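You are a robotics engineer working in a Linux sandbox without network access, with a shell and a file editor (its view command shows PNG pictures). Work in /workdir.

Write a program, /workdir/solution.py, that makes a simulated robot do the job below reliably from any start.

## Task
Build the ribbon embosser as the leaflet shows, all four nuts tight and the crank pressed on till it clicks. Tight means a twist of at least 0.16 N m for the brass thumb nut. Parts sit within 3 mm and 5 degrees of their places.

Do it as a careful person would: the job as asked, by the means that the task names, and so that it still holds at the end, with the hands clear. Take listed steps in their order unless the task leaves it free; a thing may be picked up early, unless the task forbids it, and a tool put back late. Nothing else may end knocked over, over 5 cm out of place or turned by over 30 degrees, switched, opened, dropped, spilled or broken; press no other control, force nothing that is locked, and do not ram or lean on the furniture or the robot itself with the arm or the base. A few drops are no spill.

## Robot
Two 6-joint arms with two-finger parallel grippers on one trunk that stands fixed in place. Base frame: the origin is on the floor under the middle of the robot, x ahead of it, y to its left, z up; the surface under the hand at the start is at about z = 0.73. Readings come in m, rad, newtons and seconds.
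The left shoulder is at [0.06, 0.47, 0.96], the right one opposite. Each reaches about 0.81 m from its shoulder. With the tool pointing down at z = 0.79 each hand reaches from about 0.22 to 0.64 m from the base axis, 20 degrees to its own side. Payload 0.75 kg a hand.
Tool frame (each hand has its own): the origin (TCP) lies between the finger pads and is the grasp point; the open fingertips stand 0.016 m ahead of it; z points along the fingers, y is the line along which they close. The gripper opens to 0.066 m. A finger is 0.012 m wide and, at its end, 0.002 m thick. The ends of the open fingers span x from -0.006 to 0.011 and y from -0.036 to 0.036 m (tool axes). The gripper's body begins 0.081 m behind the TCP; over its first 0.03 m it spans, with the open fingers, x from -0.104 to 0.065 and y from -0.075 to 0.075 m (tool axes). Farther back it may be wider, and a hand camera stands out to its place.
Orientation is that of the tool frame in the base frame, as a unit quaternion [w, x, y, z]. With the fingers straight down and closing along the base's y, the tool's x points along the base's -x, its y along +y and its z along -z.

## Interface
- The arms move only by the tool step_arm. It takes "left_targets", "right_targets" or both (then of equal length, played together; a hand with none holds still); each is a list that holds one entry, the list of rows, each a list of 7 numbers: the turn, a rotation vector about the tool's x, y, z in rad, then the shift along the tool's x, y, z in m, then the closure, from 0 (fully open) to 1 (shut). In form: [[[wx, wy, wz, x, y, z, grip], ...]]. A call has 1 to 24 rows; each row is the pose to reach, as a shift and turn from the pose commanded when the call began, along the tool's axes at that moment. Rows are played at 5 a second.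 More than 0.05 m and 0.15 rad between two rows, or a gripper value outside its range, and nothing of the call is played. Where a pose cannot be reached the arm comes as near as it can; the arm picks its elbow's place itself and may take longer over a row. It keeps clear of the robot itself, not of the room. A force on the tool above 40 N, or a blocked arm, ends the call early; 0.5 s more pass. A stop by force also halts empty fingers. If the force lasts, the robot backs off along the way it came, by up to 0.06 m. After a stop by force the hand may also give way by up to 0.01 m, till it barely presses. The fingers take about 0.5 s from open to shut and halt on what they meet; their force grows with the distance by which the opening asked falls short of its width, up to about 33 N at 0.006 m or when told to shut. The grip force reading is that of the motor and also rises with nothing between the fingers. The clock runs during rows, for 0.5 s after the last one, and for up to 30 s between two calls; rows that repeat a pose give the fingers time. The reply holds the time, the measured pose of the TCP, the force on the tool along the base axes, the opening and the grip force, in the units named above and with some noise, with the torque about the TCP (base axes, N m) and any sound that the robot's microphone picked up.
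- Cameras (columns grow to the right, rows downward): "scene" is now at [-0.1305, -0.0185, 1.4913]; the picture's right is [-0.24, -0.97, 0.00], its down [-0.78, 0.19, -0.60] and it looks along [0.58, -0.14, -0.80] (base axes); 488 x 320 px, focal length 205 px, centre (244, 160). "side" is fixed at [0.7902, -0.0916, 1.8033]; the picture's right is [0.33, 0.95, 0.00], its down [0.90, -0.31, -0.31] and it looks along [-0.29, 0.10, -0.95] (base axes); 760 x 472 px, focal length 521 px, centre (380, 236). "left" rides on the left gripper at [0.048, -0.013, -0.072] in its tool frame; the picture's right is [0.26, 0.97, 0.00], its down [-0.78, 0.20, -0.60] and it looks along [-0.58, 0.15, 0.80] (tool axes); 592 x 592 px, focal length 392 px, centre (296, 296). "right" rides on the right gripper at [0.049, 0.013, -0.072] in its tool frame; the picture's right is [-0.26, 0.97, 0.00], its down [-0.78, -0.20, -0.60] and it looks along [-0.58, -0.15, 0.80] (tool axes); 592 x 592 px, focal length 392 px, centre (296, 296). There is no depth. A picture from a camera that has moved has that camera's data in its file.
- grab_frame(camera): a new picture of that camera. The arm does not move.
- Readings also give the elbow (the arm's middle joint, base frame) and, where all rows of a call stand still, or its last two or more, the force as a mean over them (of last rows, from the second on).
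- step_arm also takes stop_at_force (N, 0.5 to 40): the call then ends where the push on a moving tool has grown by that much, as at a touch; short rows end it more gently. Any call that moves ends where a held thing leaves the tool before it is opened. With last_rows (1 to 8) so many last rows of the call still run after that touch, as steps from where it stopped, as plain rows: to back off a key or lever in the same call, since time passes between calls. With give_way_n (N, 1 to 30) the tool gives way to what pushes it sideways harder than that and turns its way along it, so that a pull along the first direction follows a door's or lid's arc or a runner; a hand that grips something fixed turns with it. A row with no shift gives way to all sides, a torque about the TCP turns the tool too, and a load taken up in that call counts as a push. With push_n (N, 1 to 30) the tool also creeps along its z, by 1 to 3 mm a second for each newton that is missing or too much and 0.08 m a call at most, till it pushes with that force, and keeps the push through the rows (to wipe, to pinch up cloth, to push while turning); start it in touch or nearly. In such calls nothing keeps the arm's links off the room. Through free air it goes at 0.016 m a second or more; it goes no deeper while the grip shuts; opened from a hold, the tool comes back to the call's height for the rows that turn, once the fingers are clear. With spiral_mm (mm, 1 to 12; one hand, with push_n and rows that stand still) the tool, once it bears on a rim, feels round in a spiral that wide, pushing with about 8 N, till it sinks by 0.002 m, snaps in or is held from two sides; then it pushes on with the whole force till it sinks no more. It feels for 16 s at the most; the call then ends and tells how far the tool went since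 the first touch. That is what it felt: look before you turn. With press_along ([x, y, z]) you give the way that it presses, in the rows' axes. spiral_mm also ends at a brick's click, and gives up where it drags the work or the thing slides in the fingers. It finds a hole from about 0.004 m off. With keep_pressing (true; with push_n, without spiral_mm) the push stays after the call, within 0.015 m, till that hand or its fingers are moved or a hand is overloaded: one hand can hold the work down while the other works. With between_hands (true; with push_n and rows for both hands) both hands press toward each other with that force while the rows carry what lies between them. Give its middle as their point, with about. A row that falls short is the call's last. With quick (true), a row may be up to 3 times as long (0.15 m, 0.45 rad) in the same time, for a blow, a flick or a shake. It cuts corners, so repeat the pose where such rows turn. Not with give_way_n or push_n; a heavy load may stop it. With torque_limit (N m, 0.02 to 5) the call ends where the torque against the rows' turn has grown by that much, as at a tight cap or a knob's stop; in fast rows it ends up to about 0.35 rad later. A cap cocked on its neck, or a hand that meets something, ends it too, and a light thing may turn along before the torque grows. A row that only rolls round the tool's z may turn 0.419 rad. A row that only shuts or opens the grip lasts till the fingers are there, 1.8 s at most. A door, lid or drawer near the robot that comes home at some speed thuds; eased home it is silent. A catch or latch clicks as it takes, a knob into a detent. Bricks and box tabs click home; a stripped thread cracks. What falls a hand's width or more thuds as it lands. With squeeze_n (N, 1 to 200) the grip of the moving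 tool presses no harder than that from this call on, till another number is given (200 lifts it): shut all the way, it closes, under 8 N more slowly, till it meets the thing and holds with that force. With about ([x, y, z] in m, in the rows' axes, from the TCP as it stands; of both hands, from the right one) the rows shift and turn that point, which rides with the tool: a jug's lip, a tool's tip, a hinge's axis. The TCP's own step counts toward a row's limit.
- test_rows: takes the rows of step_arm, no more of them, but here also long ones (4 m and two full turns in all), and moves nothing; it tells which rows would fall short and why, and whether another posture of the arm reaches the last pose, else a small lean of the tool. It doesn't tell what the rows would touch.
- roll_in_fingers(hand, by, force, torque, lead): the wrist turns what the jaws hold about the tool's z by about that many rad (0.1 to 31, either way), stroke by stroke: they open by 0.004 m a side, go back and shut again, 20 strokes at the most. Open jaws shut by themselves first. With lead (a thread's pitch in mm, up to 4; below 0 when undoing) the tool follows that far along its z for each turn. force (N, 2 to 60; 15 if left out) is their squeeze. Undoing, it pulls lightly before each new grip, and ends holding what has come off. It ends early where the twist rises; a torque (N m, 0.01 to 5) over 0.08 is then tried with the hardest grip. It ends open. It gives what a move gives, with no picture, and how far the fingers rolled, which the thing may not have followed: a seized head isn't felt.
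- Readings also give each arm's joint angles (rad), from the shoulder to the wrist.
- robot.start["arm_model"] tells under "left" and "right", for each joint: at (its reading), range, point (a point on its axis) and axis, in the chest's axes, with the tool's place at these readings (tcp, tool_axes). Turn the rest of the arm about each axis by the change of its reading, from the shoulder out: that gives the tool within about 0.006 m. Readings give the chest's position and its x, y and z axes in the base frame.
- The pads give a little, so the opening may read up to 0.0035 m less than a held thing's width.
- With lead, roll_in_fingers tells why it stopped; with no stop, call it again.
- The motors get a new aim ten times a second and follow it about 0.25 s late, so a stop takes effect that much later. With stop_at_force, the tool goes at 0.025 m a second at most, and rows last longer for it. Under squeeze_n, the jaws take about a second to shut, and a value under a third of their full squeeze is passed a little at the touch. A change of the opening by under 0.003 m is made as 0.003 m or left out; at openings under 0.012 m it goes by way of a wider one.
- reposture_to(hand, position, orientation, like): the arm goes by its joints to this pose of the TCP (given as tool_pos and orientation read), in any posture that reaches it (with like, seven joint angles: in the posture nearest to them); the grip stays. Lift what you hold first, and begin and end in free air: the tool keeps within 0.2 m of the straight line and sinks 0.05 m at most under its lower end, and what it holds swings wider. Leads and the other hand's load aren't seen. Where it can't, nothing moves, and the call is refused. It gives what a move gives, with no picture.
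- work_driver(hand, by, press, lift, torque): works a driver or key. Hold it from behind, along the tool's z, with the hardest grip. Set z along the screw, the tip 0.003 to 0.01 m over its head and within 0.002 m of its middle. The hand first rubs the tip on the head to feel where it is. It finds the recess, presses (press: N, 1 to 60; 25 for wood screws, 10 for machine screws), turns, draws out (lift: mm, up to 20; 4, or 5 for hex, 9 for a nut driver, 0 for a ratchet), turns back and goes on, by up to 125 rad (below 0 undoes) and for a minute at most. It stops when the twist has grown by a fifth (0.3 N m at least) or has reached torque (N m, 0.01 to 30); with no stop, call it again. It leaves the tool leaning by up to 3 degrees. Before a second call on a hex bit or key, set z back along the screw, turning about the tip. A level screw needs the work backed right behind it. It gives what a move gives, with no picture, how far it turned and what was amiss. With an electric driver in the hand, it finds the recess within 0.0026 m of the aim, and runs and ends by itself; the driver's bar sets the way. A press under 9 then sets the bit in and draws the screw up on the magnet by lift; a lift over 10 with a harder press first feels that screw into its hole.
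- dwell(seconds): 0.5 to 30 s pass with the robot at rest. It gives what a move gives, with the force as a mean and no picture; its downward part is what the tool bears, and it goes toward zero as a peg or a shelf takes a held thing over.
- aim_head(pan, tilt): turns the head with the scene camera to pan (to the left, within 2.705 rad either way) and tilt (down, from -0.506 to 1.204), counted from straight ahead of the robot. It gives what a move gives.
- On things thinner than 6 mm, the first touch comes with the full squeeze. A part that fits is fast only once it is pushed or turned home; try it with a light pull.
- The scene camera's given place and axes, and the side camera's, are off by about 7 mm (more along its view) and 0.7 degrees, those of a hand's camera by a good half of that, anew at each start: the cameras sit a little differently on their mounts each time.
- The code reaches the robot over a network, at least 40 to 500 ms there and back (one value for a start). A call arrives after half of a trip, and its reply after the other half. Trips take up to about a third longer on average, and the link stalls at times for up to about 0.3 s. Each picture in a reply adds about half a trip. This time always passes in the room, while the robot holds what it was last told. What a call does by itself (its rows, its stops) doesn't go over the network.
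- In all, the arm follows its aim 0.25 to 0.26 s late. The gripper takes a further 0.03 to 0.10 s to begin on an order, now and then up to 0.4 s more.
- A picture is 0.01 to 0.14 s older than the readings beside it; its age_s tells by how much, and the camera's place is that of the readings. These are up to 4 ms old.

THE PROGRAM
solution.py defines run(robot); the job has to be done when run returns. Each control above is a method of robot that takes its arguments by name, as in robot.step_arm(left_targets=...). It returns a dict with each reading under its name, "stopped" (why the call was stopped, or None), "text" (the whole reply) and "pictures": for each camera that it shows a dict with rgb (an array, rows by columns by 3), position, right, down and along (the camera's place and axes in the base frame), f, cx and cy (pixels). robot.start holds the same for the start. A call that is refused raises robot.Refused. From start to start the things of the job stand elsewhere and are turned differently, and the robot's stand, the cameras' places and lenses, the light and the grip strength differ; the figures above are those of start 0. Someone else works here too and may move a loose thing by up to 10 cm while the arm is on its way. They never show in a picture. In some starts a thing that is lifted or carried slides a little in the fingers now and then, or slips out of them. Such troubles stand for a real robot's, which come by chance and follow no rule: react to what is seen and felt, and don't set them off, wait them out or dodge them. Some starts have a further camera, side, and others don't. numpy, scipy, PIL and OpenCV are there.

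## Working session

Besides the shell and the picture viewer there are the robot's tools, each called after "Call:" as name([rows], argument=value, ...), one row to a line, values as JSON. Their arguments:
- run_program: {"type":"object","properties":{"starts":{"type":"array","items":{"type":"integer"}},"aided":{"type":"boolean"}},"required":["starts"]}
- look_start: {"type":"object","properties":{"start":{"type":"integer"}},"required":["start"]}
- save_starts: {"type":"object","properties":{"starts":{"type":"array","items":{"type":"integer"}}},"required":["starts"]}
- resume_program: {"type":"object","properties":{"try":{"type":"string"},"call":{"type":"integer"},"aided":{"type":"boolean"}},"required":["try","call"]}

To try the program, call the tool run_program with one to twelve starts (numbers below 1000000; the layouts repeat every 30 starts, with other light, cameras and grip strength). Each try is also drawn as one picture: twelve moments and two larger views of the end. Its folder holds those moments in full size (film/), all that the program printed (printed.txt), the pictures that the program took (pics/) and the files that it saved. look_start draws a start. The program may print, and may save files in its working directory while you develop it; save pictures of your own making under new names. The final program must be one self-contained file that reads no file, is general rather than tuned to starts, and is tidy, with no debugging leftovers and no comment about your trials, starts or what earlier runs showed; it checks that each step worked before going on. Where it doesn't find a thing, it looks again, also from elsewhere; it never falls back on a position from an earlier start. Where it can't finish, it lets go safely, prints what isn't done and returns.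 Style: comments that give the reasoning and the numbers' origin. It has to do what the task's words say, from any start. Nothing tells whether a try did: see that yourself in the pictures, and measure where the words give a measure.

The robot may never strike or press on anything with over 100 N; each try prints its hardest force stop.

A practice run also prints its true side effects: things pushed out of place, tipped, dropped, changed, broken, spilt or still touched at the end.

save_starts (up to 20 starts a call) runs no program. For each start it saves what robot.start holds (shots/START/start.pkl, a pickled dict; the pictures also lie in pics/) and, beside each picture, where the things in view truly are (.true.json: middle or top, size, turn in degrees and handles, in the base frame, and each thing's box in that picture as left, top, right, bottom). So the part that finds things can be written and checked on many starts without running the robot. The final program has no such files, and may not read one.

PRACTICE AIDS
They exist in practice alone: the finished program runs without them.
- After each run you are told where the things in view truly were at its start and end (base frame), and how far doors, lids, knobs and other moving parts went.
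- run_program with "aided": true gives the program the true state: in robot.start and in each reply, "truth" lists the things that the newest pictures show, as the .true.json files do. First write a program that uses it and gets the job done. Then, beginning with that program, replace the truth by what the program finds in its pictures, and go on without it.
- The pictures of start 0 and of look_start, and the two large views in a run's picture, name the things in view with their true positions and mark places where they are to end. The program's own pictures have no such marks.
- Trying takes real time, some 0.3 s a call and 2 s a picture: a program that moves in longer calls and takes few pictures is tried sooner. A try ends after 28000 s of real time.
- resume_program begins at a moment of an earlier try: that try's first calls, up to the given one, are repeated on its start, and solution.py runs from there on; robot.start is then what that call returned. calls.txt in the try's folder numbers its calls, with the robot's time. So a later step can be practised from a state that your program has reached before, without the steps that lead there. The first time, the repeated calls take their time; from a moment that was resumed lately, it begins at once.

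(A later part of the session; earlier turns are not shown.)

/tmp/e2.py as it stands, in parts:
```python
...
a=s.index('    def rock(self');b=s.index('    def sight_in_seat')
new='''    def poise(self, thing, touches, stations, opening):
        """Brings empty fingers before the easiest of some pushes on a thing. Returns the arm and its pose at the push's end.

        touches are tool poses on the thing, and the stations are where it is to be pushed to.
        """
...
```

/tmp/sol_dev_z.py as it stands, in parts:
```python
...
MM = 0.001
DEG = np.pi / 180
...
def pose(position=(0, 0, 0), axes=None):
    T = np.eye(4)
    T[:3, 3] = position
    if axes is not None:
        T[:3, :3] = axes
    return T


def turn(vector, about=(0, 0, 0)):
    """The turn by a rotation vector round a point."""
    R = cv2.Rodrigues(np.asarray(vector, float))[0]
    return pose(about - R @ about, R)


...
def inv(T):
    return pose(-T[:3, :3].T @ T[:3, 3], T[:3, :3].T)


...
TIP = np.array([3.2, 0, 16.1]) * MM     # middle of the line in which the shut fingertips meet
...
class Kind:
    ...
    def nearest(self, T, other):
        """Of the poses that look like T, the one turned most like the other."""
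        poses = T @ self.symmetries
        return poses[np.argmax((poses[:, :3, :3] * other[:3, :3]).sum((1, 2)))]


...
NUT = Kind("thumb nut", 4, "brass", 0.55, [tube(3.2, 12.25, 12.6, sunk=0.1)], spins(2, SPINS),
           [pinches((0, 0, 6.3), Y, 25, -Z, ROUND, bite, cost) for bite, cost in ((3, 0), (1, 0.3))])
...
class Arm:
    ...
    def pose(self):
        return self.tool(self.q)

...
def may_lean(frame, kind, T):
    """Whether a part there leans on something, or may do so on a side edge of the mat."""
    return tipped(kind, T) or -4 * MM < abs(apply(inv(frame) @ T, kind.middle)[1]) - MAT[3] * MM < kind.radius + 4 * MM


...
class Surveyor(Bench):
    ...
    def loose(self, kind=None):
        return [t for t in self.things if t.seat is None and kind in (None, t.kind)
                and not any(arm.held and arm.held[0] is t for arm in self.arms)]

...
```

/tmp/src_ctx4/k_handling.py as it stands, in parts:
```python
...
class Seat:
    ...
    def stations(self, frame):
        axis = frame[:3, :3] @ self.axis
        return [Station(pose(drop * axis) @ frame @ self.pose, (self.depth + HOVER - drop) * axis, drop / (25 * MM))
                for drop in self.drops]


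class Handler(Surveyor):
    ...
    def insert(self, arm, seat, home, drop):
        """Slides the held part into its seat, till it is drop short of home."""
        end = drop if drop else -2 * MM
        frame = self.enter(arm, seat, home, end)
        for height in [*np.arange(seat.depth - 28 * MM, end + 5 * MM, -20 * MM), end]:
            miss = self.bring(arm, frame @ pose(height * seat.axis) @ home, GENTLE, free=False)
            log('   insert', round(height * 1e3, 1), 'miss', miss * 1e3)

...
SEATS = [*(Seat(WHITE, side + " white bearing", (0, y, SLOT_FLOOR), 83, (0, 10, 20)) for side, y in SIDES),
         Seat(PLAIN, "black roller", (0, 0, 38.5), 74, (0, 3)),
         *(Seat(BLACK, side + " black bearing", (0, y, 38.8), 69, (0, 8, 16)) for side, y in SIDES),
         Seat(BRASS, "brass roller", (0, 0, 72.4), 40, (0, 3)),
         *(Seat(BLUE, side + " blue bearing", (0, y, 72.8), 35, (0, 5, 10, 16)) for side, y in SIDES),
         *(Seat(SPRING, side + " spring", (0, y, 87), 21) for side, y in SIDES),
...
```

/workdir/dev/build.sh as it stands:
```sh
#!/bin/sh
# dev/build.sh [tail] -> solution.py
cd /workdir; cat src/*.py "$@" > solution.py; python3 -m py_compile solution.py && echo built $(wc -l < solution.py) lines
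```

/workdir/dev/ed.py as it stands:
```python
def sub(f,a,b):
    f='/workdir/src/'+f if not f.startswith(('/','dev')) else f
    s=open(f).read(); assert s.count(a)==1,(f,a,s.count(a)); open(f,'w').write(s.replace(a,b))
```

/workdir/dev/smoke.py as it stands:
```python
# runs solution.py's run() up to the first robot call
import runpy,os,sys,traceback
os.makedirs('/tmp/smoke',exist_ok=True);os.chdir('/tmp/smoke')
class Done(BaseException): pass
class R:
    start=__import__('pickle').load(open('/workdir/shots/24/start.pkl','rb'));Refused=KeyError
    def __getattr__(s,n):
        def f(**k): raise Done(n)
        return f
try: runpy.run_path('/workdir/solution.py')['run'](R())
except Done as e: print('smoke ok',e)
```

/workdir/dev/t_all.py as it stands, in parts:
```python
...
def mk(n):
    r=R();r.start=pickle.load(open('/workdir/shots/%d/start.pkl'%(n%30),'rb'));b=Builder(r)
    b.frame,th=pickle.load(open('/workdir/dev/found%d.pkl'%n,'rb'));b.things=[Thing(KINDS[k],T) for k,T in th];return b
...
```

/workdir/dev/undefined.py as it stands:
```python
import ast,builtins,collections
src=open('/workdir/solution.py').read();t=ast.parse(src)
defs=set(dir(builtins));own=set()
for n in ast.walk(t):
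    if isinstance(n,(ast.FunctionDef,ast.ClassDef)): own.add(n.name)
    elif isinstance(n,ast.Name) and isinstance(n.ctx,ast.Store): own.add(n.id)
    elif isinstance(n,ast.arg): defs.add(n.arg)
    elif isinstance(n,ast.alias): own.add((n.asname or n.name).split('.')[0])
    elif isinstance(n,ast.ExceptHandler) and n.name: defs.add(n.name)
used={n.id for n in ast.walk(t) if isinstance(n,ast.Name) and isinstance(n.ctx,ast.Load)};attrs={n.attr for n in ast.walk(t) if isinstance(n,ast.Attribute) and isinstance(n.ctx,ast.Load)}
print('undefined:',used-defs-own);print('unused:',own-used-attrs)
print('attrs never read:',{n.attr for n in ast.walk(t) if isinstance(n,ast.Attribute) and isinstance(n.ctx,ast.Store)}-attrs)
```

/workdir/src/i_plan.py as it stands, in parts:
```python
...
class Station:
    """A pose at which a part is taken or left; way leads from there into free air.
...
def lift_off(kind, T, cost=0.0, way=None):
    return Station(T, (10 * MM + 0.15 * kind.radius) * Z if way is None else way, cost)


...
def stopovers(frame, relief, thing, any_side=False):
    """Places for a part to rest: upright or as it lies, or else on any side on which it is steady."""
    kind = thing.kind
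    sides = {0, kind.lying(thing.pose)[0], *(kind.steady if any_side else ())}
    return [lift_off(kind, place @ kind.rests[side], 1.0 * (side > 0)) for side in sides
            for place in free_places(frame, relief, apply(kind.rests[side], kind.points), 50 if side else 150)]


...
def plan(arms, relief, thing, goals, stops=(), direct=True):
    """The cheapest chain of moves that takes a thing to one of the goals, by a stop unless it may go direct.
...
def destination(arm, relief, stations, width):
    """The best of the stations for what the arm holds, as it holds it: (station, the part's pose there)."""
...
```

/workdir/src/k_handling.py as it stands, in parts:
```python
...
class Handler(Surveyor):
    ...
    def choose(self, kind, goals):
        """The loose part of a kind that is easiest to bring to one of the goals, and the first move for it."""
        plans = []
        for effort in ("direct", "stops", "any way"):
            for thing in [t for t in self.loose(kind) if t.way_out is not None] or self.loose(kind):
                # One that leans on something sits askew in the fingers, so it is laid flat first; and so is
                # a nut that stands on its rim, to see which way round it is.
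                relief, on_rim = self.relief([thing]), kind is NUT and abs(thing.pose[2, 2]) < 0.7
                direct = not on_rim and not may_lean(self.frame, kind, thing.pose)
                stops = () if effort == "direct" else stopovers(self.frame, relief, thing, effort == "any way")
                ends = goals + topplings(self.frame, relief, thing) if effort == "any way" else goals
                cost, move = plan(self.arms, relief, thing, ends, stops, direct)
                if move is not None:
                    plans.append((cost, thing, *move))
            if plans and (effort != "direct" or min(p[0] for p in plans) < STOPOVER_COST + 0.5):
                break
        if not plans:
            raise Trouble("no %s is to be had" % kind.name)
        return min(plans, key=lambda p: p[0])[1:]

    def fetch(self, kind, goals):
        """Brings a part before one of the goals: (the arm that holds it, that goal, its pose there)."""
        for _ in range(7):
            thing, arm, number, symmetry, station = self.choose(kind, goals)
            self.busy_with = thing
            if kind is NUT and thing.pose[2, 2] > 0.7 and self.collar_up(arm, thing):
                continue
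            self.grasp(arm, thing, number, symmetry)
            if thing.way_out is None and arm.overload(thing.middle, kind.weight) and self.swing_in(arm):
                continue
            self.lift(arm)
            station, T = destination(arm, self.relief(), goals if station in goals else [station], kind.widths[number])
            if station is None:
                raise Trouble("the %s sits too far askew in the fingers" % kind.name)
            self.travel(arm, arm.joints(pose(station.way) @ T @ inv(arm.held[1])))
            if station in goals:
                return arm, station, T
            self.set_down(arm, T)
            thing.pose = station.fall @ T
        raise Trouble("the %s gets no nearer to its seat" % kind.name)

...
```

Call:
run_program(starts=[301,303,308,312,314,319], aided=true)

```text
start 301: the program ran to its end; ended at 711 s after 235 calls; force stops 0; side effects: none; picture: runs/052_start301/film.png
truly, at the start (base frame, m): white lower bearing middle [0.576, 0.233, 0.741], turned 36.0 degrees; black middle bearing middle [0.403, -0.152, 0.756], turned -153.0 degrees; blue upper bearing middle [0.446, -0.093, 0.752], turned 115.0 degrees; red buffer spring middle [0.452, -0.003, 0.749], turned -173.0 degrees; bridge bar middle [0.394, -0.353, 0.744], turned 142.0 degrees; feed table middle [0.652, -0.292, 0.764], turned -178.0 degrees; white lower bearing middle [0.358, 0.003, 0.746], turned 84.0 degrees; black middle bearing middle [0.357, 0.133, 0.756], turned 11.0 degrees; blue upper bearing middle [0.35, 0.064, 0.752], turned 0.0 degrees; red buffer spring middle [0.488, -0.311, 0.749], turned 34.0 degrees; bridge bar middle [0.35, -0.174, 0.744], turned 4.0 degrees; feed table middle [0.65, -0.473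, 0.755], turned -155.0 degrees; black plain roller middle [0.551, 0.112, 0.756], turned 0.0 degrees; brass pattern roller middle [0.636, 0.101, 0.756], turned 0.0 degrees; brass thumb nut middle [0.565, -0.404, 0.745], turned -22.0 degrees; brass thumb nut middle [0.583, -0.22, 0.745], turned 174.0 degrees
truly, at the end (base frame, m): white lower bearing middle [0.576, 0.233, 0.741], turned 36.0 degrees; black middle bearing middle [0.403, -0.152, 0.756], turned -153.0 degrees; blue upper bearing middle [0.446, -0.093, 0.752], turned 115.0 degrees; red buffer spring middle [0.452, -0.003, 0.749], turned -173.0 degrees; bridge bar middle [0.394, -0.353, 0.744], turned 142.0 degrees; feed table middle [0.652, -0.292, 0.764], turned -178.0 degrees; white lower bearing middle [0.358, 0.003, 0.746], turned 84.0 degrees; black middle bearing middle [0.357, 0.133, 0.756], turned 11.0 degrees; blue upper bearing middle [0.35, 0.064, 0.752], turned 0.0 degrees; red buffer spring middle [0.488, -0.311, 0.749], turned 34.0 degrees; bridge bar middle [0.35, -0.174, 0.744], turned 4.0 degrees; feed table middle [0.65, -0.473, 0.755], turned -155.0 degrees; black plain roller middle [0.551, 0.112, 0.756], turned 0.0 degrees; brass pattern roller middle [0.636, 0.101, 0.756], turned 0.0 degrees; brass thumb nut middle [0.565, -0.404, 0.745], turned -22.0 degrees; brass thumb nut middle [0.583, -0.22, 0.745], turned 174.0 degrees
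[np.float64(1.0), np.float64(1.0), np.float64(1.0), np.float64(1.0)]
229 GRASP right thumb nut up -1.00 lean 30 [ 494. -261.  745.]
282 GRASP left thumb nut up -0.00 lean 50 [405.  45. 751.]
356 COLLAR right True 0.77 d 153 el 70
356 GRASP left thumb nut up -1.00 lean 0 [391.  44. 743.]
412 GRASP left thumb nut up -1.00 lean 40 [390.  45. 745.]
449 GRASP left thumb nut up 0.00 lean 8 [405.   5. 751.]
499 TROUBLE the left arm: stopped in row 13 (left hand): the held thing left the tool; the commanded pose is now the measured one
528 GRASP left thumb nut up -0.09 lean 6 [406.  44. 752.]
582 GRASP right thumb nut up 0.00 lean 50 [405.  45. 751.]
651 COLLAR right False 0.08 d 153 el 70
651 GRASP right thumb nut up 1.00 lean 20 [437.  47. 745.]
676 FETCHED
699 LEFT
705 COLLAR right False 0.13 d 147 el 71

start 303: the program ran to its end; ended at 962 s after 315 calls; force stops 0; side effects: none; picture: runs/052_start303/film.png
truly, at the start (base frame, m): white lower bearing middle [0.359, 0.227, 0.743], turned 175.0 degrees; black middle bearing middle [0.392, 0.009, 0.756], turned -65.0 degrees; blue upper bearing middle [0.312, 0.043, 0.752], turned -90.0 degrees; red buffer spring middle [0.283, -0.308, 0.749], turned -75.0 degrees; bridge bar middle [0.288, -0.121, 0.744], turned -90.0 degrees; feed table middle [0.62, -0.385, 0.764], turned -109.0 degrees; white lower bearing middle [0.251, 0.041, 0.746], turned 7.0 degrees; black middle bearing middle [0.27, -0.024, 0.756], turned -74.0 degrees; blue upper bearing middle [0.293, 0.159, 0.752], turned -7.0 degrees; red buffer spring middle [0.386, 0.165, 0.749], turned 13.0 degrees; bridge bar middle [0.288, -0.18, 0.744], turned 2.0 degrees; feed table middle [0.487, -0.419, 0.764], turned -76.0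 degrees; black plain roller middle [0.451, 0.112, 0.756], turned 0.0 degrees; brass pattern roller middle [0.536, 0.101, 0.756], turned 0.0 degrees; brass thumb nut middle [0.259, -0.254, 0.745], turned 149.0 degrees; brass thumb nut middle [0.333, -0.38, 0.745], turned 45.0 degrees
truly, at the end (base frame, m): white lower bearing middle [0.359, 0.227, 0.743], turned 176.0 degrees; black middle bearing middle [0.392, 0.009, 0.756], turned -65.0 degrees; blue upper bearing middle [0.312, 0.043, 0.752], turned -90.0 degrees; red buffer spring middle [0.283, -0.308, 0.749], turned -75.0 degrees; bridge bar middle [0.288, -0.121, 0.744], turned -90.0 degrees; feed table middle [0.62, -0.385, 0.764], turned -109.0 degrees; white lower bearing middle [0.251, 0.041, 0.746], turned 7.0 degrees; black middle bearing middle [0.27, -0.024, 0.756], turned -74.0 degrees; blue upper bearing middle [0.293, 0.159, 0.752], turned -7.0 degrees; red buffer spring middle [0.386, 0.165, 0.749], turned 13.0 degrees; bridge bar middle [0.288, -0.18, 0.744], turned 2.0 degrees; feed table middle [0.487, -0.419, 0.764], turned -76.0 degrees; black plain roller middle [0.451, 0.112, 0.756], turned 0.0 degrees; brass pattern roller middle [0.536, 0.101, 0.756], turned 0.0 degrees; brass thumb nut middle [0.259, -0.254, 0.745], turned 149.0 degrees; brass thumb nut middle [0.333, -0.38, 0.745], turned 45.0 degrees
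[np.float64(1.0), np.float64(1.0), np.float64(1.0), np.float64(1.0)]
217 GRASP right thumb nut up -1.00 lean 39 [ 263. -402.  749.]
262 GRASP left thumb nut up -0.00 lean 50 [338. -17. 754.]
312 TROUBLE the thumb nut sits too far askew in the fingers
371 GRASP left thumb nut up -0.00 lean 51 [342. -17. 753.]
449 COLLAR right True 0.66 d 153 el 70
449 GRASP left thumb nut up -1.00 lean 1 [310.  83. 745.]
510 GRASP right thumb nut up -1.00 lean 40 [323. -37. 748.]
554 GRASP left thumb nut up -0.00 lean 50 [338. -17. 754.]
602 TROUBLE the thumb nut sits too far askew in the fingers
652 GRASP left thumb nut up 0.03 lean 49 [331. -19. 753.]
700 TROUBLE the thumb nut sits too far askew in the fingers
748 GRASP right thumb nut up 0.00 lean 50 [328. -20. 753.]
807 COLLAR right True 0.84 d 154 el 81
807 GRASP right thumb nut up -1.00 lean 1 [308. -75. 746.]
857 GRASP right thumb nut up -1.00 lean 40 [323. -37. 748.]
898 GRASP left thumb nut up -0.00 lean 50 [338. -17. 754.]
946 TROUBLE the thumb nut sits too far askew in the fingers

start 308: the program ran to its end; ended at 735 s after 238 calls; force stops 0; side effects: none; picture: runs/052_start308/film.png
truly, at the start (base frame, m): white lower bearing middle [0.343, 0.001, 0.746], turned 41.0 degrees; black middle bearing middle [0.537, 0.245, 0.742], turned -54.0 degrees; blue upper bearing middle [0.452, 0.202, 0.752], turned 96.0 degrees; red buffer spring middle [0.391, 0.03, 0.749], turned -72.0 degrees; bridge bar middle [0.409, -0.137, 0.744], turned 3.0 degrees; feed table middle [0.611, -0.454, 0.755], turned -20.0 degrees; white lower bearing middle [0.3, 0.169, 0.746], turned 17.0 degrees; black middle bearing middle [0.316, 0.087, 0.756], turned -133.0 degrees; blue upper bearing middle [0.472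, -0.214, 0.752], turned -38.0 degrees; red buffer spring middle [0.39, 0.183, 0.749], turned -58.0 degrees; bridge bar middle [0.428, -0.364, 0.744], turned -149.0 degrees; feed table middle [0.597, -0.365, 0.764], turned -90.0 degrees; black plain roller middle [0.501, 0.112, 0.756], turned 0.0 degrees; brass pattern roller middle [0.586, 0.101, 0.756], turned 0.0 degrees; brass thumb nut middle [0.301, -0.102, 0.745], turned 126.0 degrees; brass thumb nut middle [0.3, -0.308, 0.745], turned 33.0 degrees
truly, at the end (base frame, m): white lower bearing middle [0.343, 0.001, 0.746], turned 41.0 degrees; black middle bearing middle [0.537, 0.245, 0.742], turned -54.0 degrees; blue upper bearing middle [0.452, 0.202, 0.752], turned 96.0 degrees; red buffer spring middle [0.391, 0.03, 0.749], turned -72.0 degrees; bridge bar middle [0.409, -0.137, 0.744], turned 3.0 degrees; feed table middle [0.611, -0.454, 0.755], turned -20.0 degrees; white lower bearing middle [0.3, 0.169, 0.746], turned 17.0 degrees; black middle bearing middle [0.316, 0.087, 0.756], turned -133.0 degrees; blue upper bearing middle [0.472, -0.214, 0.752], turned -38.0 degrees; bridge bar middle [0.428, -0.364, 0.744], turned -149.0 degrees; feed table middle [0.597, -0.365, 0.764], turned -90.0 degrees; black plain roller middle [0.501, 0.112, 0.756], turned 0.0 degrees; brass pattern roller middle [0.586, 0.101, 0.756], turned 0.0 degrees; brass thumb nut middle [0.386, -0.014, 0.745], turned 64.0 degrees; brass thumb nut middle [0.3, -0.308, 0.745], turned 33.0 degrees; brass thumb nut middle [0.368, -0.194, 0.745], turned 20.0 degrees
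[np.float64(1.0), np.float64(1.0), np.float64(1.0), np.float64(1.0)]
222 GRASP right thumb nut up -1.00 lean 40 [ 301. -101.  744.]
275 GRASP left thumb nut up -0.00 lean 50 [336. -54. 751.]
361 COLLAR right True 0.83 d 152 el 78
361 GRASP right thumb nut up -1.00 lean 30 [321. -56. 743.]
402 GRASP left thumb nut up -0.00 lean 50 [336. -54. 751.]
459 TROUBLE the thumb nut sits too far askew in the fingers
512 GRASP right thumb nut up -0.13 lean 9 [333. -52. 751.]
570 GRASP right thumb nut up 0.00 lean 50 [351. -54. 751.]
634 COLLAR right False 0.12 d 152 el 79
634 GRASP right thumb nut up 1.00 lean 20 [336. -74. 744.]
642 TROUBLE the thumb nut is no longer where it was
679 COLLAR right False 0.02 d 147 el 72
679 GRASP right thumb nut up 1.00 lean 20 [384. -18. 744.]
703 FETCHED
723 LEFT
729 COLLAR right False 0.06 d 150 el 68

start 312: the program ran to its end; ended at 729 s after 239 calls; force stops 0; side effects: none; picture: runs/052_start312/film.png
truly, at the start (base frame, m): white lower bearing middle [0.41, 0.05, 0.746], turned 38.0 degrees; black middle bearing middle [0.505, 0.065, 0.756], turned -105.0 degrees; blue upper bearing middle [0.38, -0.098, 0.752], turned -94.0 degrees; red buffer spring middle [0.35, 0.001, 0.749], turned 35.0 degrees; bridge bar middle [0.415, -0.355, 0.744], turned -111.0 degrees; feed table middle [0.642, -0.493, 0.755], turned -175.0 degrees; white lower bearing middle [0.484, 0.202, 0.746], turned -120.0 degrees; black middle bearing middle [0.422, -0.021, 0.756], turned -34.0 degrees; blue upper bearing middle [0.406, 0.13, 0.752], turned 116.0 degrees; red buffer spring middle [0.35, -0.172, 0.749], turned 171.0 degrees; bridge bar middle [0.37, -0.213, 0.744], turned 97.0 degrees; feed table middle [0.636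, -0.316, 0.764], turned -177.0 degrees; black plain roller middle [0.551, 0.112, 0.756], turned 0.0 degrees; brass pattern roller middle [0.636, 0.101, 0.756], turned 0.0 degrees; brass thumb nut middle [0.497, -0.262, 0.745], turned 89.0 degrees; brass thumb nut middle [0.451, -0.071, 0.745], turned 43.0 degrees
truly, at the end (base frame, m): white lower bearing middle [0.41, 0.05, 0.746], turned 38.0 degrees; black middle bearing middle [0.505, 0.065, 0.756], turned -105.0 degrees; blue upper bearing middle [0.38, -0.098, 0.752], turned -94.0 degrees; red buffer spring middle [0.35, 0.001, 0.749], turned 35.0 degrees; bridge bar middle [0.415, -0.355, 0.744], turned -111.0 degrees; feed table middle [0.642, -0.493, 0.755], turned -175.0 degrees; white lower bearing middle [0.484, 0.202, 0.746], turned -120.0 degrees; black middle bearing middle [0.422, -0.021, 0.756], turned -34.0 degrees; blue upper bearing middle [0.406, 0.13, 0.752], turned 116.0 degrees; red buffer spring middle [0.35, -0.172, 0.749], turned 171.0 degrees; bridge bar middle [0.37, -0.213, 0.744], turned 97.0 degrees; feed table middle [0.636, -0.316, 0.764], turned -177.0 degrees; black plain roller middle [0.551, 0.112, 0.756], turned 0.0 degrees; brass pattern roller middle [0.636, 0.101, 0.756], turned 0.0 degrees; brass thumb nut middle [0.372, -0.131, 0.745], turned -15.0 degrees; brass thumb nut middle [0.451, -0.071, 0.745], turned 43.0 degrees
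[np.float64(1.0), np.float64(1.0), np.float64(1.0), np.float64(1.0)]
208 GRASP right thumb nut up -1.00 lean 50 [ 506. -259.  745.]
268 GRASP right thumb nut up 0.00 lean 7 [380. -51. 751.]
315 GRASP right thumb nut up 0.00 lean 7 [380. -51. 751.]
362 GRASP right thumb nut up 0.00 lean 7 [380. -51. 751.]
407 GRASP right thumb nut up 0.00 lean 7 [380. -51. 751.]
453 GRASP right thumb nut up 0.00 lean 7 [380. -51. 751.]
500 GRASP right thumb nut up 0.00 lean 7 [380. -51. 751.]
546 TROUBLE the thumb nut gets no nearer to its seat
587 GRASP left thumb nut up 0.00 lean 60 [380. -50. 753.]
675 COLLAR right False 0.06 d 148 el 81
675 GRASP right thumb nut up 1.00 lean 30 [381. 106. 744.]
695 FETCHED
718 LEFT
723 COLLAR right False 0.07 d 149 el 79

start 314: the program ran to its end; ended at 665 s after 230 calls; force stops 0; side effects: none; picture: runs/052_start314/film.png
truly, at the start (base frame, m): white lower bearing middle [0.386, 0.307, 0.746], turned 48.0 degrees; black middle bearing middle [0.472, 0.146, 0.756], turned -154.0 degrees; blue upper bearing middle [0.359, 0.139, 0.752], turned -64.0 degrees; red buffer spring middle [0.582, -0.135, 0.749], turned 25.0 degrees; bridge bar middle [0.431, -0.006, 0.744], turned 72.0 degrees; feed table middle [0.696, -0.359, 0.748], turned 165.0 degrees; white lower bearing middle [0.46, 0.212, 0.746], turned -17.0 degrees; black middle bearing middle [0.456, 0.049, 0.756], turned 63.0 degrees; blue upper bearing middle [0.483, 0.305, 0.752], turned 117.0 degrees; red buffer spring middle [0.348, -0.009, 0.749], turned -40.0 degrees; bridge bar middle [0.464, -0.28, 0.744], turned -130.0 degrees; feed table middle [0.628, -0.396, 0.755], turned 176.0 degrees; black plain roller middle [0.551, 0.212, 0.756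], turned 0.0 degrees; brass pattern roller middle [0.636, 0.201, 0.756], turned 0.0 degrees; brass thumb nut middle [0.374, -0.299, 0.745], turned -151.0 degrees; brass thumb nut middle [0.576, -0.287, 0.745], turned -11.0 degrees
truly, at the end (base frame, m): white lower bearing middle [0.386, 0.307, 0.746], turned 48.0 degrees; black middle bearing middle [0.472, 0.146, 0.756], turned -154.0 degrees; blue upper bearing middle [0.359, 0.139, 0.752], turned -64.0 degrees; red buffer spring middle [0.582, -0.135, 0.749], turned 25.0 degrees; bridge bar middle [0.402, 0.003, 0.744], turned 72.0 degrees; feed table middle [0.696, -0.359, 0.748], turned 165.0 degrees; white lower bearing middle [0.46, 0.212, 0.746], turned -17.0 degrees; black middle bearing middle [0.456, 0.049, 0.756], turned 63.0 degrees; blue upper bearing middle [0.483, 0.305, 0.752], turned 117.0 degrees; red buffer spring middle [0.348, -0.009, 0.749], turned -40.0 degrees; bridge bar middle [0.464, -0.28, 0.744], turned -130.0 degrees; feed table middle [0.628, -0.396, 0.755], turned 176.0 degrees; black plain roller middle [0.551, 0.212, 0.756], turned 0.0 degrees; brass pattern roller middle [0.636, 0.201, 0.756], turned 0.0 degrees; brass thumb nut middle [0.402, 0.107, 0.745], turned -121.0 degrees; brass thumb nut middle [0.576, -0.287, 0.745], turned -11.0 degrees
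[np.float64(1.0), np.float64(1.0), np.float64(1.0), np.float64(1.0)]
201 GRASP right thumb nut up -1.00 lean 40 [ 375. -297.  745.]
254 GRASP right thumb nut up -0.00 lean 7 [387. -32. 751.]
318 GRASP right thumb nut up 0.00 lean 40 [387. -52. 751.]
388 COLLAR left True 0.76 d 151 el 72
388 GRASP right thumb nut up -1.00 lean 40 [370. -50. 744.]
431 GRASP right thumb nut up -0.00 lean 7 [387. -32. 751.]
493 GRASP right thumb nut up 0.00 lean 40 [387. -52. 751.]
550 TROUBLE the thumb nut gets no nearer to its seat
603 COLLAR left False 0.05 d 151 el 70
603 GRASP left thumb nut up 1.00 lean 20 [371. -50. 745.]
632 FETCHED
654 LEFT
659 COLLAR left False 0.11 d 149 el 78

start 319: the program ran to its end; ended at 722 s after 256 calls; force stops 0; side effects: none; picture: runs/052_start319/film.png
truly, at the start (base frame, m): white lower bearing middle [0.304, 0.348, 0.746], turned -26.0 degrees; black middle bearing middle [0.345, 0.294, 0.756], turned 157.0 degrees; blue upper bearing middle [0.339, -0.021, 0.752], turned 112.0 degrees; red buffer spring middle [0.378, 0.115, 0.749], turned 171.0 degrees; bridge bar middle [0.322, 0.039, 0.744], turned -70.0 degrees; feed table middle [0.61, -0.159, 0.764], turned -178.0 degrees; white lower bearing middle [0.369, 0.344, 0.746], turned 169.0 degrees; black middle bearing middle [0.361, 0.237, 0.756], turned -63.0 degrees; blue upper bearing middle [0.391, 0.065, 0.752], turned 80.0 degrees; red buffer spring middle [0.34, -0.124, 0.749], turned 44.0 degrees; bridge bar middle [0.394, -0.072, 0.744], turned -179.0 degrees; feed table middle [0.634, -0.32, 0.755], turned 126.0 degrees; black plain roller middle [0.501, 0.262, 0.756], turned 0.0 degrees; brass pattern roller middle [0.586, 0.251, 0.756],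 turned 0.0 degrees; brass thumb nut middle [0.302, 0.132, 0.745], turned 156.0 degrees; brass thumb nut middle [0.442, -0.085, 0.745], turned 26.0 degrees
truly, at the end (base frame, m): white lower bearing middle [0.304, 0.348, 0.746], turned -27.0 degrees; black middle bearing middle [0.345, 0.294, 0.756], turned 157.0 degrees; blue upper bearing middle [0.339, -0.021, 0.752], turned 111.0 degrees; red buffer spring middle [0.378, 0.115, 0.749], turned 171.0 degrees; bridge bar middle [0.322, 0.039, 0.744], turned -70.0 degrees; feed table middle [0.61, -0.159, 0.764], turned -178.0 degrees; white lower bearing middle [0.369, 0.344, 0.746], turned 169.0 degrees; black middle bearing middle [0.361, 0.237, 0.756], turned -64.0 degrees; blue upper bearing middle [0.391, 0.065, 0.752], turned 80.0 degrees; red buffer spring middle [0.34, -0.124, 0.749], turned 44.0 degrees; bridge bar middle [0.394, -0.072, 0.744], turned -179.0 degrees; feed table middle [0.634, -0.32, 0.755], turned 126.0 degrees; black plain roller middle [0.501, 0.262, 0.756], turned 0.0 degrees; brass pattern roller middle [0.586, 0.251, 0.756], turned 0.0 degrees; brass thumb nut middle [0.302, 0.132, 0.745], turned 156.0 degrees; brass thumb nut middle [0.442, -0.085, 0.745], turned 26.0 degrees
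[np.float64(1.0), np.float64(1.0), np.float64(1.0), np.float64(1.0)]
169 GRASP right thumb nut up -1.00 lean 39 [ 393. -228.  744.]
211 GRASP right thumb nut up 0.00 lean 7 [335. -69. 752.]
270 GRASP left thumb nut up 0.00 lean 50 [335. -89. 752.]
348 COLLAR right True 0.70 d 151 el 79
348 GRASP right thumb nut up -1.00 lean 0 [335. -71. 743.]
398 GRASP right thumb nut up -1.00 lean 40 [320. -69. 746.]
433 GRASP right thumb nut up 0.00 lean 7 [335. -69. 752.]
489 TROUBLE the thumb nut gets no nearer to its seat
509 GRASP right thumb nut up -0.11 lean 57 [339. -85. 753.]
550 TROUBLE the thumb nut sits too far askew in the fingers
580 GRASP left thumb nut up 0.04 lean 48 [338. -87. 751.]
661 COLLAR right False 0.04 d 152 el 66
661 GRASP right thumb nut up 1.00 lean 30 [385.   8. 745.]
690 FETCHED
711 LEFT
716 COLLAR right False 0.08 d 151 el 80
```

```bash
cd /workdir; export OMP_NUM_THREADS=1; python3 - <<'E'
import sys;sys.path.insert(0,'dev')
from ed import sub
sub('k_handling.py','''                # One that leans on something sits askew in the fingers, so it is laid flat first; and so is
                # a nut that stands on its rim, to see which way round it is.
                relief, on_rim = self.relief([thing]), kind is NUT and abs(thing.pose[2, 2]) < 0.7
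                direct = not on_rim and not may_lean(self.frame, kind, thing.pose)
''','''                # One that leans on something sits askew in the fingers, so it is laid flat first.
                relief, direct = self.relief([thing]), not may_lean(self.frame, kind, thing.pose)
''')
sub('k_handling.py','''                cost, move = plan(self.arms, relief, thing, ends, stops, direct)
''','''                if kind is NUT and thing.pose[2, 2] < 0.7:      # only on the mat can it be made sure that it is upright
                    ends = [stop for stop in stopovers(self.frame, relief, thing) if stop.pose[2, 2] > 0.7]
                cost, move = plan(self.arms, relief, thing, ends, stops, direct)
''')
sub('k_handling.py','''            thing.pose = station.fall @ T
''','''            thing.pose = station.fall @ kind.nearest(station.pose, T)
''')
sub('i_plan.py','''    return Station(T, (10 * MM + 0.15 * kind.radius) * Z if way is None else way, cost)
''','''    # Turning a nut over takes all the lean that the hand has, and a nut that is let go a little askew settles.
    return Station(T, (10 * MM + 0.15 * kind.radius) * Z if way is None else way, cost, slack=7 * DEG * (kind is NUT))
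''')
E
cat > dev/t_flip.py <<'E'
import sys;sys.path.insert(0,'/workdir/dev')
from t_all import *
for n in map(int,sys.argv[1:]):
    b=mk(n);goals=SEATS[12].stations(b.frame);s=''
    for t in b.loose(NUT):
        if t.pose[2,2]<0: t.pose=t.pose@turn(np.pi*X,NUT.middle)
    nuts=b.loose(NUT)
    for t in nuts[1:]: t.seat=inv(b.frame)@t.pose
    t=nuts[0];t.pose=t.pose@turn(np.pi*X,NUT.middle);t0=time.time()
    for hop in range(5):
        try: _,a,g,sy,st=b.choose(NUT,goals)
        except Trouble: s+='FAIL';break
        s+=':%s%d'%(a.side[0].upper(),np.arccos(min(1,-(t.pose@NUT.grips[g,sy])[2,2]))/DEG)
        if st in goals: break
        a.held=t,pose(TIP)@turn(5*DEG*Y)@pose(-TIP)@inv(NUT.grips[g,sy]);a.width=NUT.widths[g];st2,T=destination(a,b.relief(),[st],a.width);a.held=None
        if T is None: s+='askew';break
        t.pose=st.fall@NUT.nearest(st.pose,T);s+='>%.1f'%t.pose[2,2]
    print(n,s,'(%.0fs)'%(time.time()-t0),flush=True)
E
dev/build.sh; python3 dev/undefined.py; (timeout 150 python3 dev/t_flip.py 35 66 & timeout 150 python3 dev/t_flip.py 137 206; wait); timeout 100 python3 dev/smoke.py | tail -3
```

```text
built 2633 lines
undefined: set()
unused: {'run', '_', '__init__'}
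attrs never read: set()
137 :R40>0.0:L50>1.0:L29 (30s)
35 :R39>0.0:L40>1.0:L9 (51s)
206 :L30>-0.0:R40>1.0:L9 (71s)
smoke ok reposture_to
```

Call:
run_program(starts=[483,485,487,488,489,491,492,495,498,499,501,503])

```text
start 483: the program ran to its end; ended at 2709 s after 1180 calls; force stops 0; side effects: none; picture: runs/053_start483/film.png
truly, at the start (base frame, m): white lower bearing middle [0.359, 0.227, 0.743], turned 175.0 degrees; black middle bearing middle [0.392, 0.009, 0.756], turned -65.0 degrees; blue upper bearing middle [0.312, 0.043, 0.752], turned -90.0 degrees; red buffer spring middle [0.283, -0.308, 0.749], turned -75.0 degrees; bridge bar middle [0.288, -0.121, 0.744], turned -90.0 degrees; feed table middle [0.62, -0.385, 0.764], turned -109.0 degrees; white lower bearing middle [0.251, 0.041, 0.746], turned 7.0 degrees; black middle bearing middle [0.27, -0.024, 0.756], turned -74.0 degrees; blue upper bearing middle [0.293, 0.159, 0.752], turned -7.0 degrees; red buffer spring middle [0.386, 0.165, 0.749], turned 13.0 degrees; bridge bar middle [0.288, -0.18, 0.744], turned 2.0 degrees; feed table middle [0.487, -0.419, 0.764], turned -76.0 degrees; black plain roller middle [0.451, 0.112, 0.756], turned 0.0 degrees; brass pattern roller middle [0.536, 0.101, 0.756], turned 0.0 degrees; brass thumb nut middle [0.259, -0.254, 0.745], turned 149.0 degrees; brass thumb nut middle [0.333, -0.38, 0.745], turned 45.0 degrees
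truly, at the end (base frame, m): white lower bearing middle [0.456, -0.038, 0.772], turned -90.0 degrees; black middle bearing middle [0.457, -0.161, 0.796], turned -90.0 degrees; blue upper bearing middle [0.457, -0.037, 0.826], turned -90.0 degrees; red buffer spring middle [0.457, -0.037, 0.838], turned 114.0 degrees; bridge bar middle [0.458, -0.037, 0.853], turned 90.0 degrees; feed table middle [0.503, -0.099, 0.776], turned -90.0 degrees; white lower bearing middle [0.457, -0.162, 0.772], turned 91.0 degrees; black middle bearing middle [0.457, -0.037, 0.796], turned 90.0 degrees; blue upper bearing middle [0.457, -0.161, 0.826], turned -90.0 degrees; red buffer spring middle [0.457, -0.161, 0.837], turned -55.0 degrees; bridge bar middle [0.458, -0.161, 0.853], turned -89.0 degrees; feed table middle [0.411, -0.1, 0.776], turned -90.0 degrees; black plain roller middle [0.457, -0.1, 0.778], turned -180.0 degrees; brass pattern roller middle [0.457, -0.109, 0.812], turned 180.0 degrees; brass thumb nut middle [0.481, -0.161, 0.865], turned -122.0 degrees; brass thumb nut middle [0.433, -0.038, 0.865], turned -2.0 degrees
 288 s, left white bearing: the white lower bearing is no longer where it was
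 405 s, left white bearing: done
 487 s, right white bearing: done
 509 s, black roller: the black plain roller sits too far askew in the fingers
 630 s, black roller: done
 680 s, left black bearing: done
 718 s, right black bearing: done
 809 s, brass roller: done
 839 s, left blue bearing: done
 880 s, right blue bearing: done
 934 s, left spring: done
 989 s, right spring: done
1022 s, left bridge bar: done
1062 s, right bridge bar: done
1317 s, far left nut: done
1554 s, near left nut: done
1578 s, far right nut: the right arm: stopped in row 11 (right hand): the held thing left the tool; the commanded pose is now the measured one
1861 s, far right nut: done
2124 s, near right nut: the thumb nut sits too far askew in the fingers
2443 s, near right nut: done
2484 s, far feed table: done
2570 s, near feed table: done
2596 s, crank: the right arm: stopped in row 5 (right hand): the held thing left the tool; the commanded pose is now the measured one
2700 s, crank: done
The embosser is built.

start 485: the program ran to its end; ended at 2705 s after 1135 calls; force stops 0; side effects: none; picture: runs/053_start485/film.png
truly, at the start (base frame, m): white lower bearing middle [0.404, 0.212, 0.746], turned -98.0 degrees; black middle bearing middle [0.394, 0.266, 0.756], turned -29.0 degrees; blue upper bearing middle [0.344, -0.004, 0.752], turned -18.0 degrees; red buffer spring middle [0.281, 0.132, 0.749], turned -84.0 degrees; bridge bar middle [0.287, -0.037, 0.744], turned 35.0 degrees; feed table middle [0.547, -0.155, 0.764], turned -90.0 degrees; white lower bearing middle [0.325, 0.083, 0.746], turned -150.0 degrees; black middle bearing middle [0.363, 0.349, 0.742], turned -109.0 degrees; blue upper bearing middle [0.318, 0.156, 0.752],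 turned -90.0 degrees; red buffer spring middle [0.3, -0.152, 0.749], turned 163.0 degrees; bridge bar middle [0.365, -0.106, 0.744], turned -3.0 degrees; feed table middle [0.6, -0.283, 0.764], turned -88.0 degrees; black plain roller middle [0.451, 0.212, 0.756], turned 0.0 degrees; brass pattern roller middle [0.536, 0.201, 0.756], turned 0.0 degrees; brass thumb nut middle [0.448, -0.331, 0.739], turned -121.0 degrees; brass thumb nut middle [0.283, -0.312, 0.745], turned 79.0 degrees
truly, at the end (base frame, m): white lower bearing middle [0.458, 0.062, 0.772], turned -90.0 degrees; black middle bearing middle [0.458, 0.062, 0.796], turned -90.0 degrees; blue upper bearing middle [0.457, 0.062, 0.826], turned 90.0 degrees; red buffer spring middle [0.457, 0.062, 0.838], turned 103.0 degrees; bridge bar middle [0.458, 0.061, 0.853], turned 91.0 degrees; feed table middle [0.412, 0.0, 0.776], turned -90.0 degrees; white lower bearing middle [0.458, -0.063, 0.772], turned 90.0 degrees; black middle bearing middle [0.457, -0.063, 0.796], turned 90.0 degrees; blue upper bearing middle [0.458, -0.062, 0.826], turned 90.0 degrees; red buffer spring middle [0.458, -0.063, 0.838], turned -127.0 degrees; bridge bar middle [0.459, -0.061, 0.853], turned -90.0 degrees; feed table middle [0.504, -0.001, 0.776], turned -92.0 degrees; black plain roller middle [0.458, -0.001, 0.778], turned 0.0 degrees; brass pattern roller middle [0.457, -0.01, 0.812], turned 0.0 degrees; brass thumb nut middle [0.482, -0.062, 0.865], turned -33.0 degrees; brass thumb nut middle [0.482, 0.062, 0.865], turned -5.0 degrees
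 294 s, left white bearing: done
 358 s, right white bearing: done
 411 s, black roller: done
 450 s, left black bearing: the left black bearing sticks on its way in
 532 s, left black bearing: done
 624 s, right black bearing: done
 692 s, brass roller: done
 747 s, left blue bearing: done
 815 s, right blue bearing: done
 881 s, left spring: done
 955 s, right spring: done
1004 s, left bridge bar: done
1016 s, right bridge bar: the bridge bar is no longer where it was
1088 s, right bridge bar: the right arm: stopped in row 7 (right hand): the held thing left the tool; the commanded pose is now the measured one
1224 s, right bridge bar: done
1506 s, far left nut: done
1767 s, near left nut: done
2129 s, far right nut: done
2430 s, near right nut: done
2538 s, far feed table: done
2605 s, near feed table: done
2695 s, crank: done
The embosser is built.

start 487: the program ran to its end; ended at 2309 s after 1022 calls; force stops 0; side effects: none; picture: runs/053_start487/film.png
truly, at the start (base frame, m): white lower bearing middle [0.352, 0.268, 0.746], turned -10.0 degrees; black middle bearing middle [0.305, 0.195, 0.756], turned 173.0 degrees; blue upper bearing middle [0.408, 0.03, 0.752], turned 134.0 degrees; red buffer spring middle [0.317, 0.081, 0.749], turned 105.0 degrees; bridge bar middle [0.331, 0.01, 0.744], turned 177.0 degrees; feed table middle [0.682, -0.316, 0.764], turned -144.0 degrees; white lower bearing middle [0.432, 0.2, 0.746], turned 88.0 degrees; black middle bearing middle [0.456, 0.11, 0.756], turned -103.0 degrees; blue upper bearing middle [0.454, 0.269, 0.752], turned 110.0 degrees; red buffer spring middle [0.32, -0.058, 0.749], turned -123.0 degrees; bridge bar middle [0.378, -0.167, 0.744], turned 77.0 degrees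; feed table middle [0.608, -0.422, 0.755], turned 12.0 degrees; black plain roller middle [0.501, 0.162, 0.756], turned 0.0 degrees; brass pattern roller middle [0.586, 0.151, 0.756], turned 0.0 degrees; brass thumb nut middle [0.304, -0.185, 0.745], turned -146.0 degrees; brass thumb nut middle [0.408, -0.285, 0.745], turned 153.0 degrees
truly, at the end (base frame, m): white lower bearing middle [0.507, -0.112, 0.772], turned 90.0 degrees; black middle bearing middle [0.508, 0.012, 0.796], turned 90.0 degrees; blue upper bearing middle [0.507, 0.012, 0.826], turned 90.0 degrees; red buffer spring middle [0.507, 0.012, 0.838], turned -78.0 degrees; bridge bar middle [0.508, 0.01, 0.853], turned -90.0 degrees; feed table middle [0.461, -0.05, 0.776], turned -90.0 degrees; white lower bearing middle [0.508, 0.012, 0.772], turned -90.0 degrees; black middle bearing middle [0.506, -0.113, 0.796], turned 89.0 degrees; blue upper bearing middle [0.506, -0.113, 0.826], turned -91.0 degrees; red buffer spring middle [0.506, -0.113, 0.838], turned 81.0 degrees; bridge bar middle [0.506, -0.112, 0.853], turned -90.0 degrees; feed table middle [0.553, -0.051, 0.776], turned 92.0 degrees; black plain roller middle [0.507, -0.05, 0.778], turned 0.0 degrees; brass pattern roller middle [0.507, -0.06, 0.812], turned -1.0 degrees; brass thumb nut middle [0.531, -0.113, 0.865], turned 123.0 degrees; brass thumb nut middle [0.531, 0.011, 0.865], turned 19.0 degrees
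 322 s, left white bearing: done
 405 s, right white bearing: done
 460 s, black roller: done
 497 s, left black bearing: done
 581 s, right black bearing: done
 639 s, brass roller: done
 689 s, left blue bearing: done
 772 s, right blue bearing: done
 842 s, left spring: done
 917 s, right spring: done
 960 s, left bridge bar: done
1010 s, right bridge bar: done
1265 s, far left nut: done
1280 s, near left nut: the thumb nut is no longer where it was
1559 s, near left nut: done
1816 s, far right nut: done
2076 s, near right nut: done
2166 s, far feed table: done
2216 s, near feed table: done
2299 s, crank: done
The embosser is built.

start 488: the program ran to its end; ended at 2528 s after 1214 calls; force stops 0; side effects: none; picture: runs/053_start488/film.png
truly, at the start (base frame, m): white lower bearing middle [0.343, 0.001, 0.746], turned 41.0 degrees; black middle bearing middle [0.537, 0.245, 0.742], turned -54.0 degrees; blue upper bearing middle [0.452, 0.202, 0.752], turned 96.0 degrees; red buffer spring middle [0.391, 0.03, 0.749], turned -72.0 degrees; bridge bar middle [0.409, -0.137, 0.744], turned 3.0 degrees; feed table middle [0.61, -0.454, 0.755], turned -20.0 degrees; white lower bearing middle [0.3, 0.169, 0.746], turned 17.0 degrees; black middle bearing middle [0.316, 0.087, 0.756], turned -133.0 degrees; blue upper bearing middle [0.472, -0.214, 0.752], turned -38.0 degrees; red buffer spring middle [0.39, 0.183, 0.749], turned -58.0 degrees; bridge bar middle [0.428, -0.364, 0.744], turned -149.0 degrees; feed table middle [0.597, -0.365, 0.764], turned -90.0 degrees; black plain roller middle [0.501, 0.112, 0.756], turned 0.0 degrees; brass pattern roller middle [0.586, 0.101, 0.756], turned 0.0 degrees; brass thumb nut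 middle [0.301, -0.102, 0.745], turned 126.0 degrees; brass thumb nut middle [0.3, -0.308, 0.745], turned 33.0 degrees
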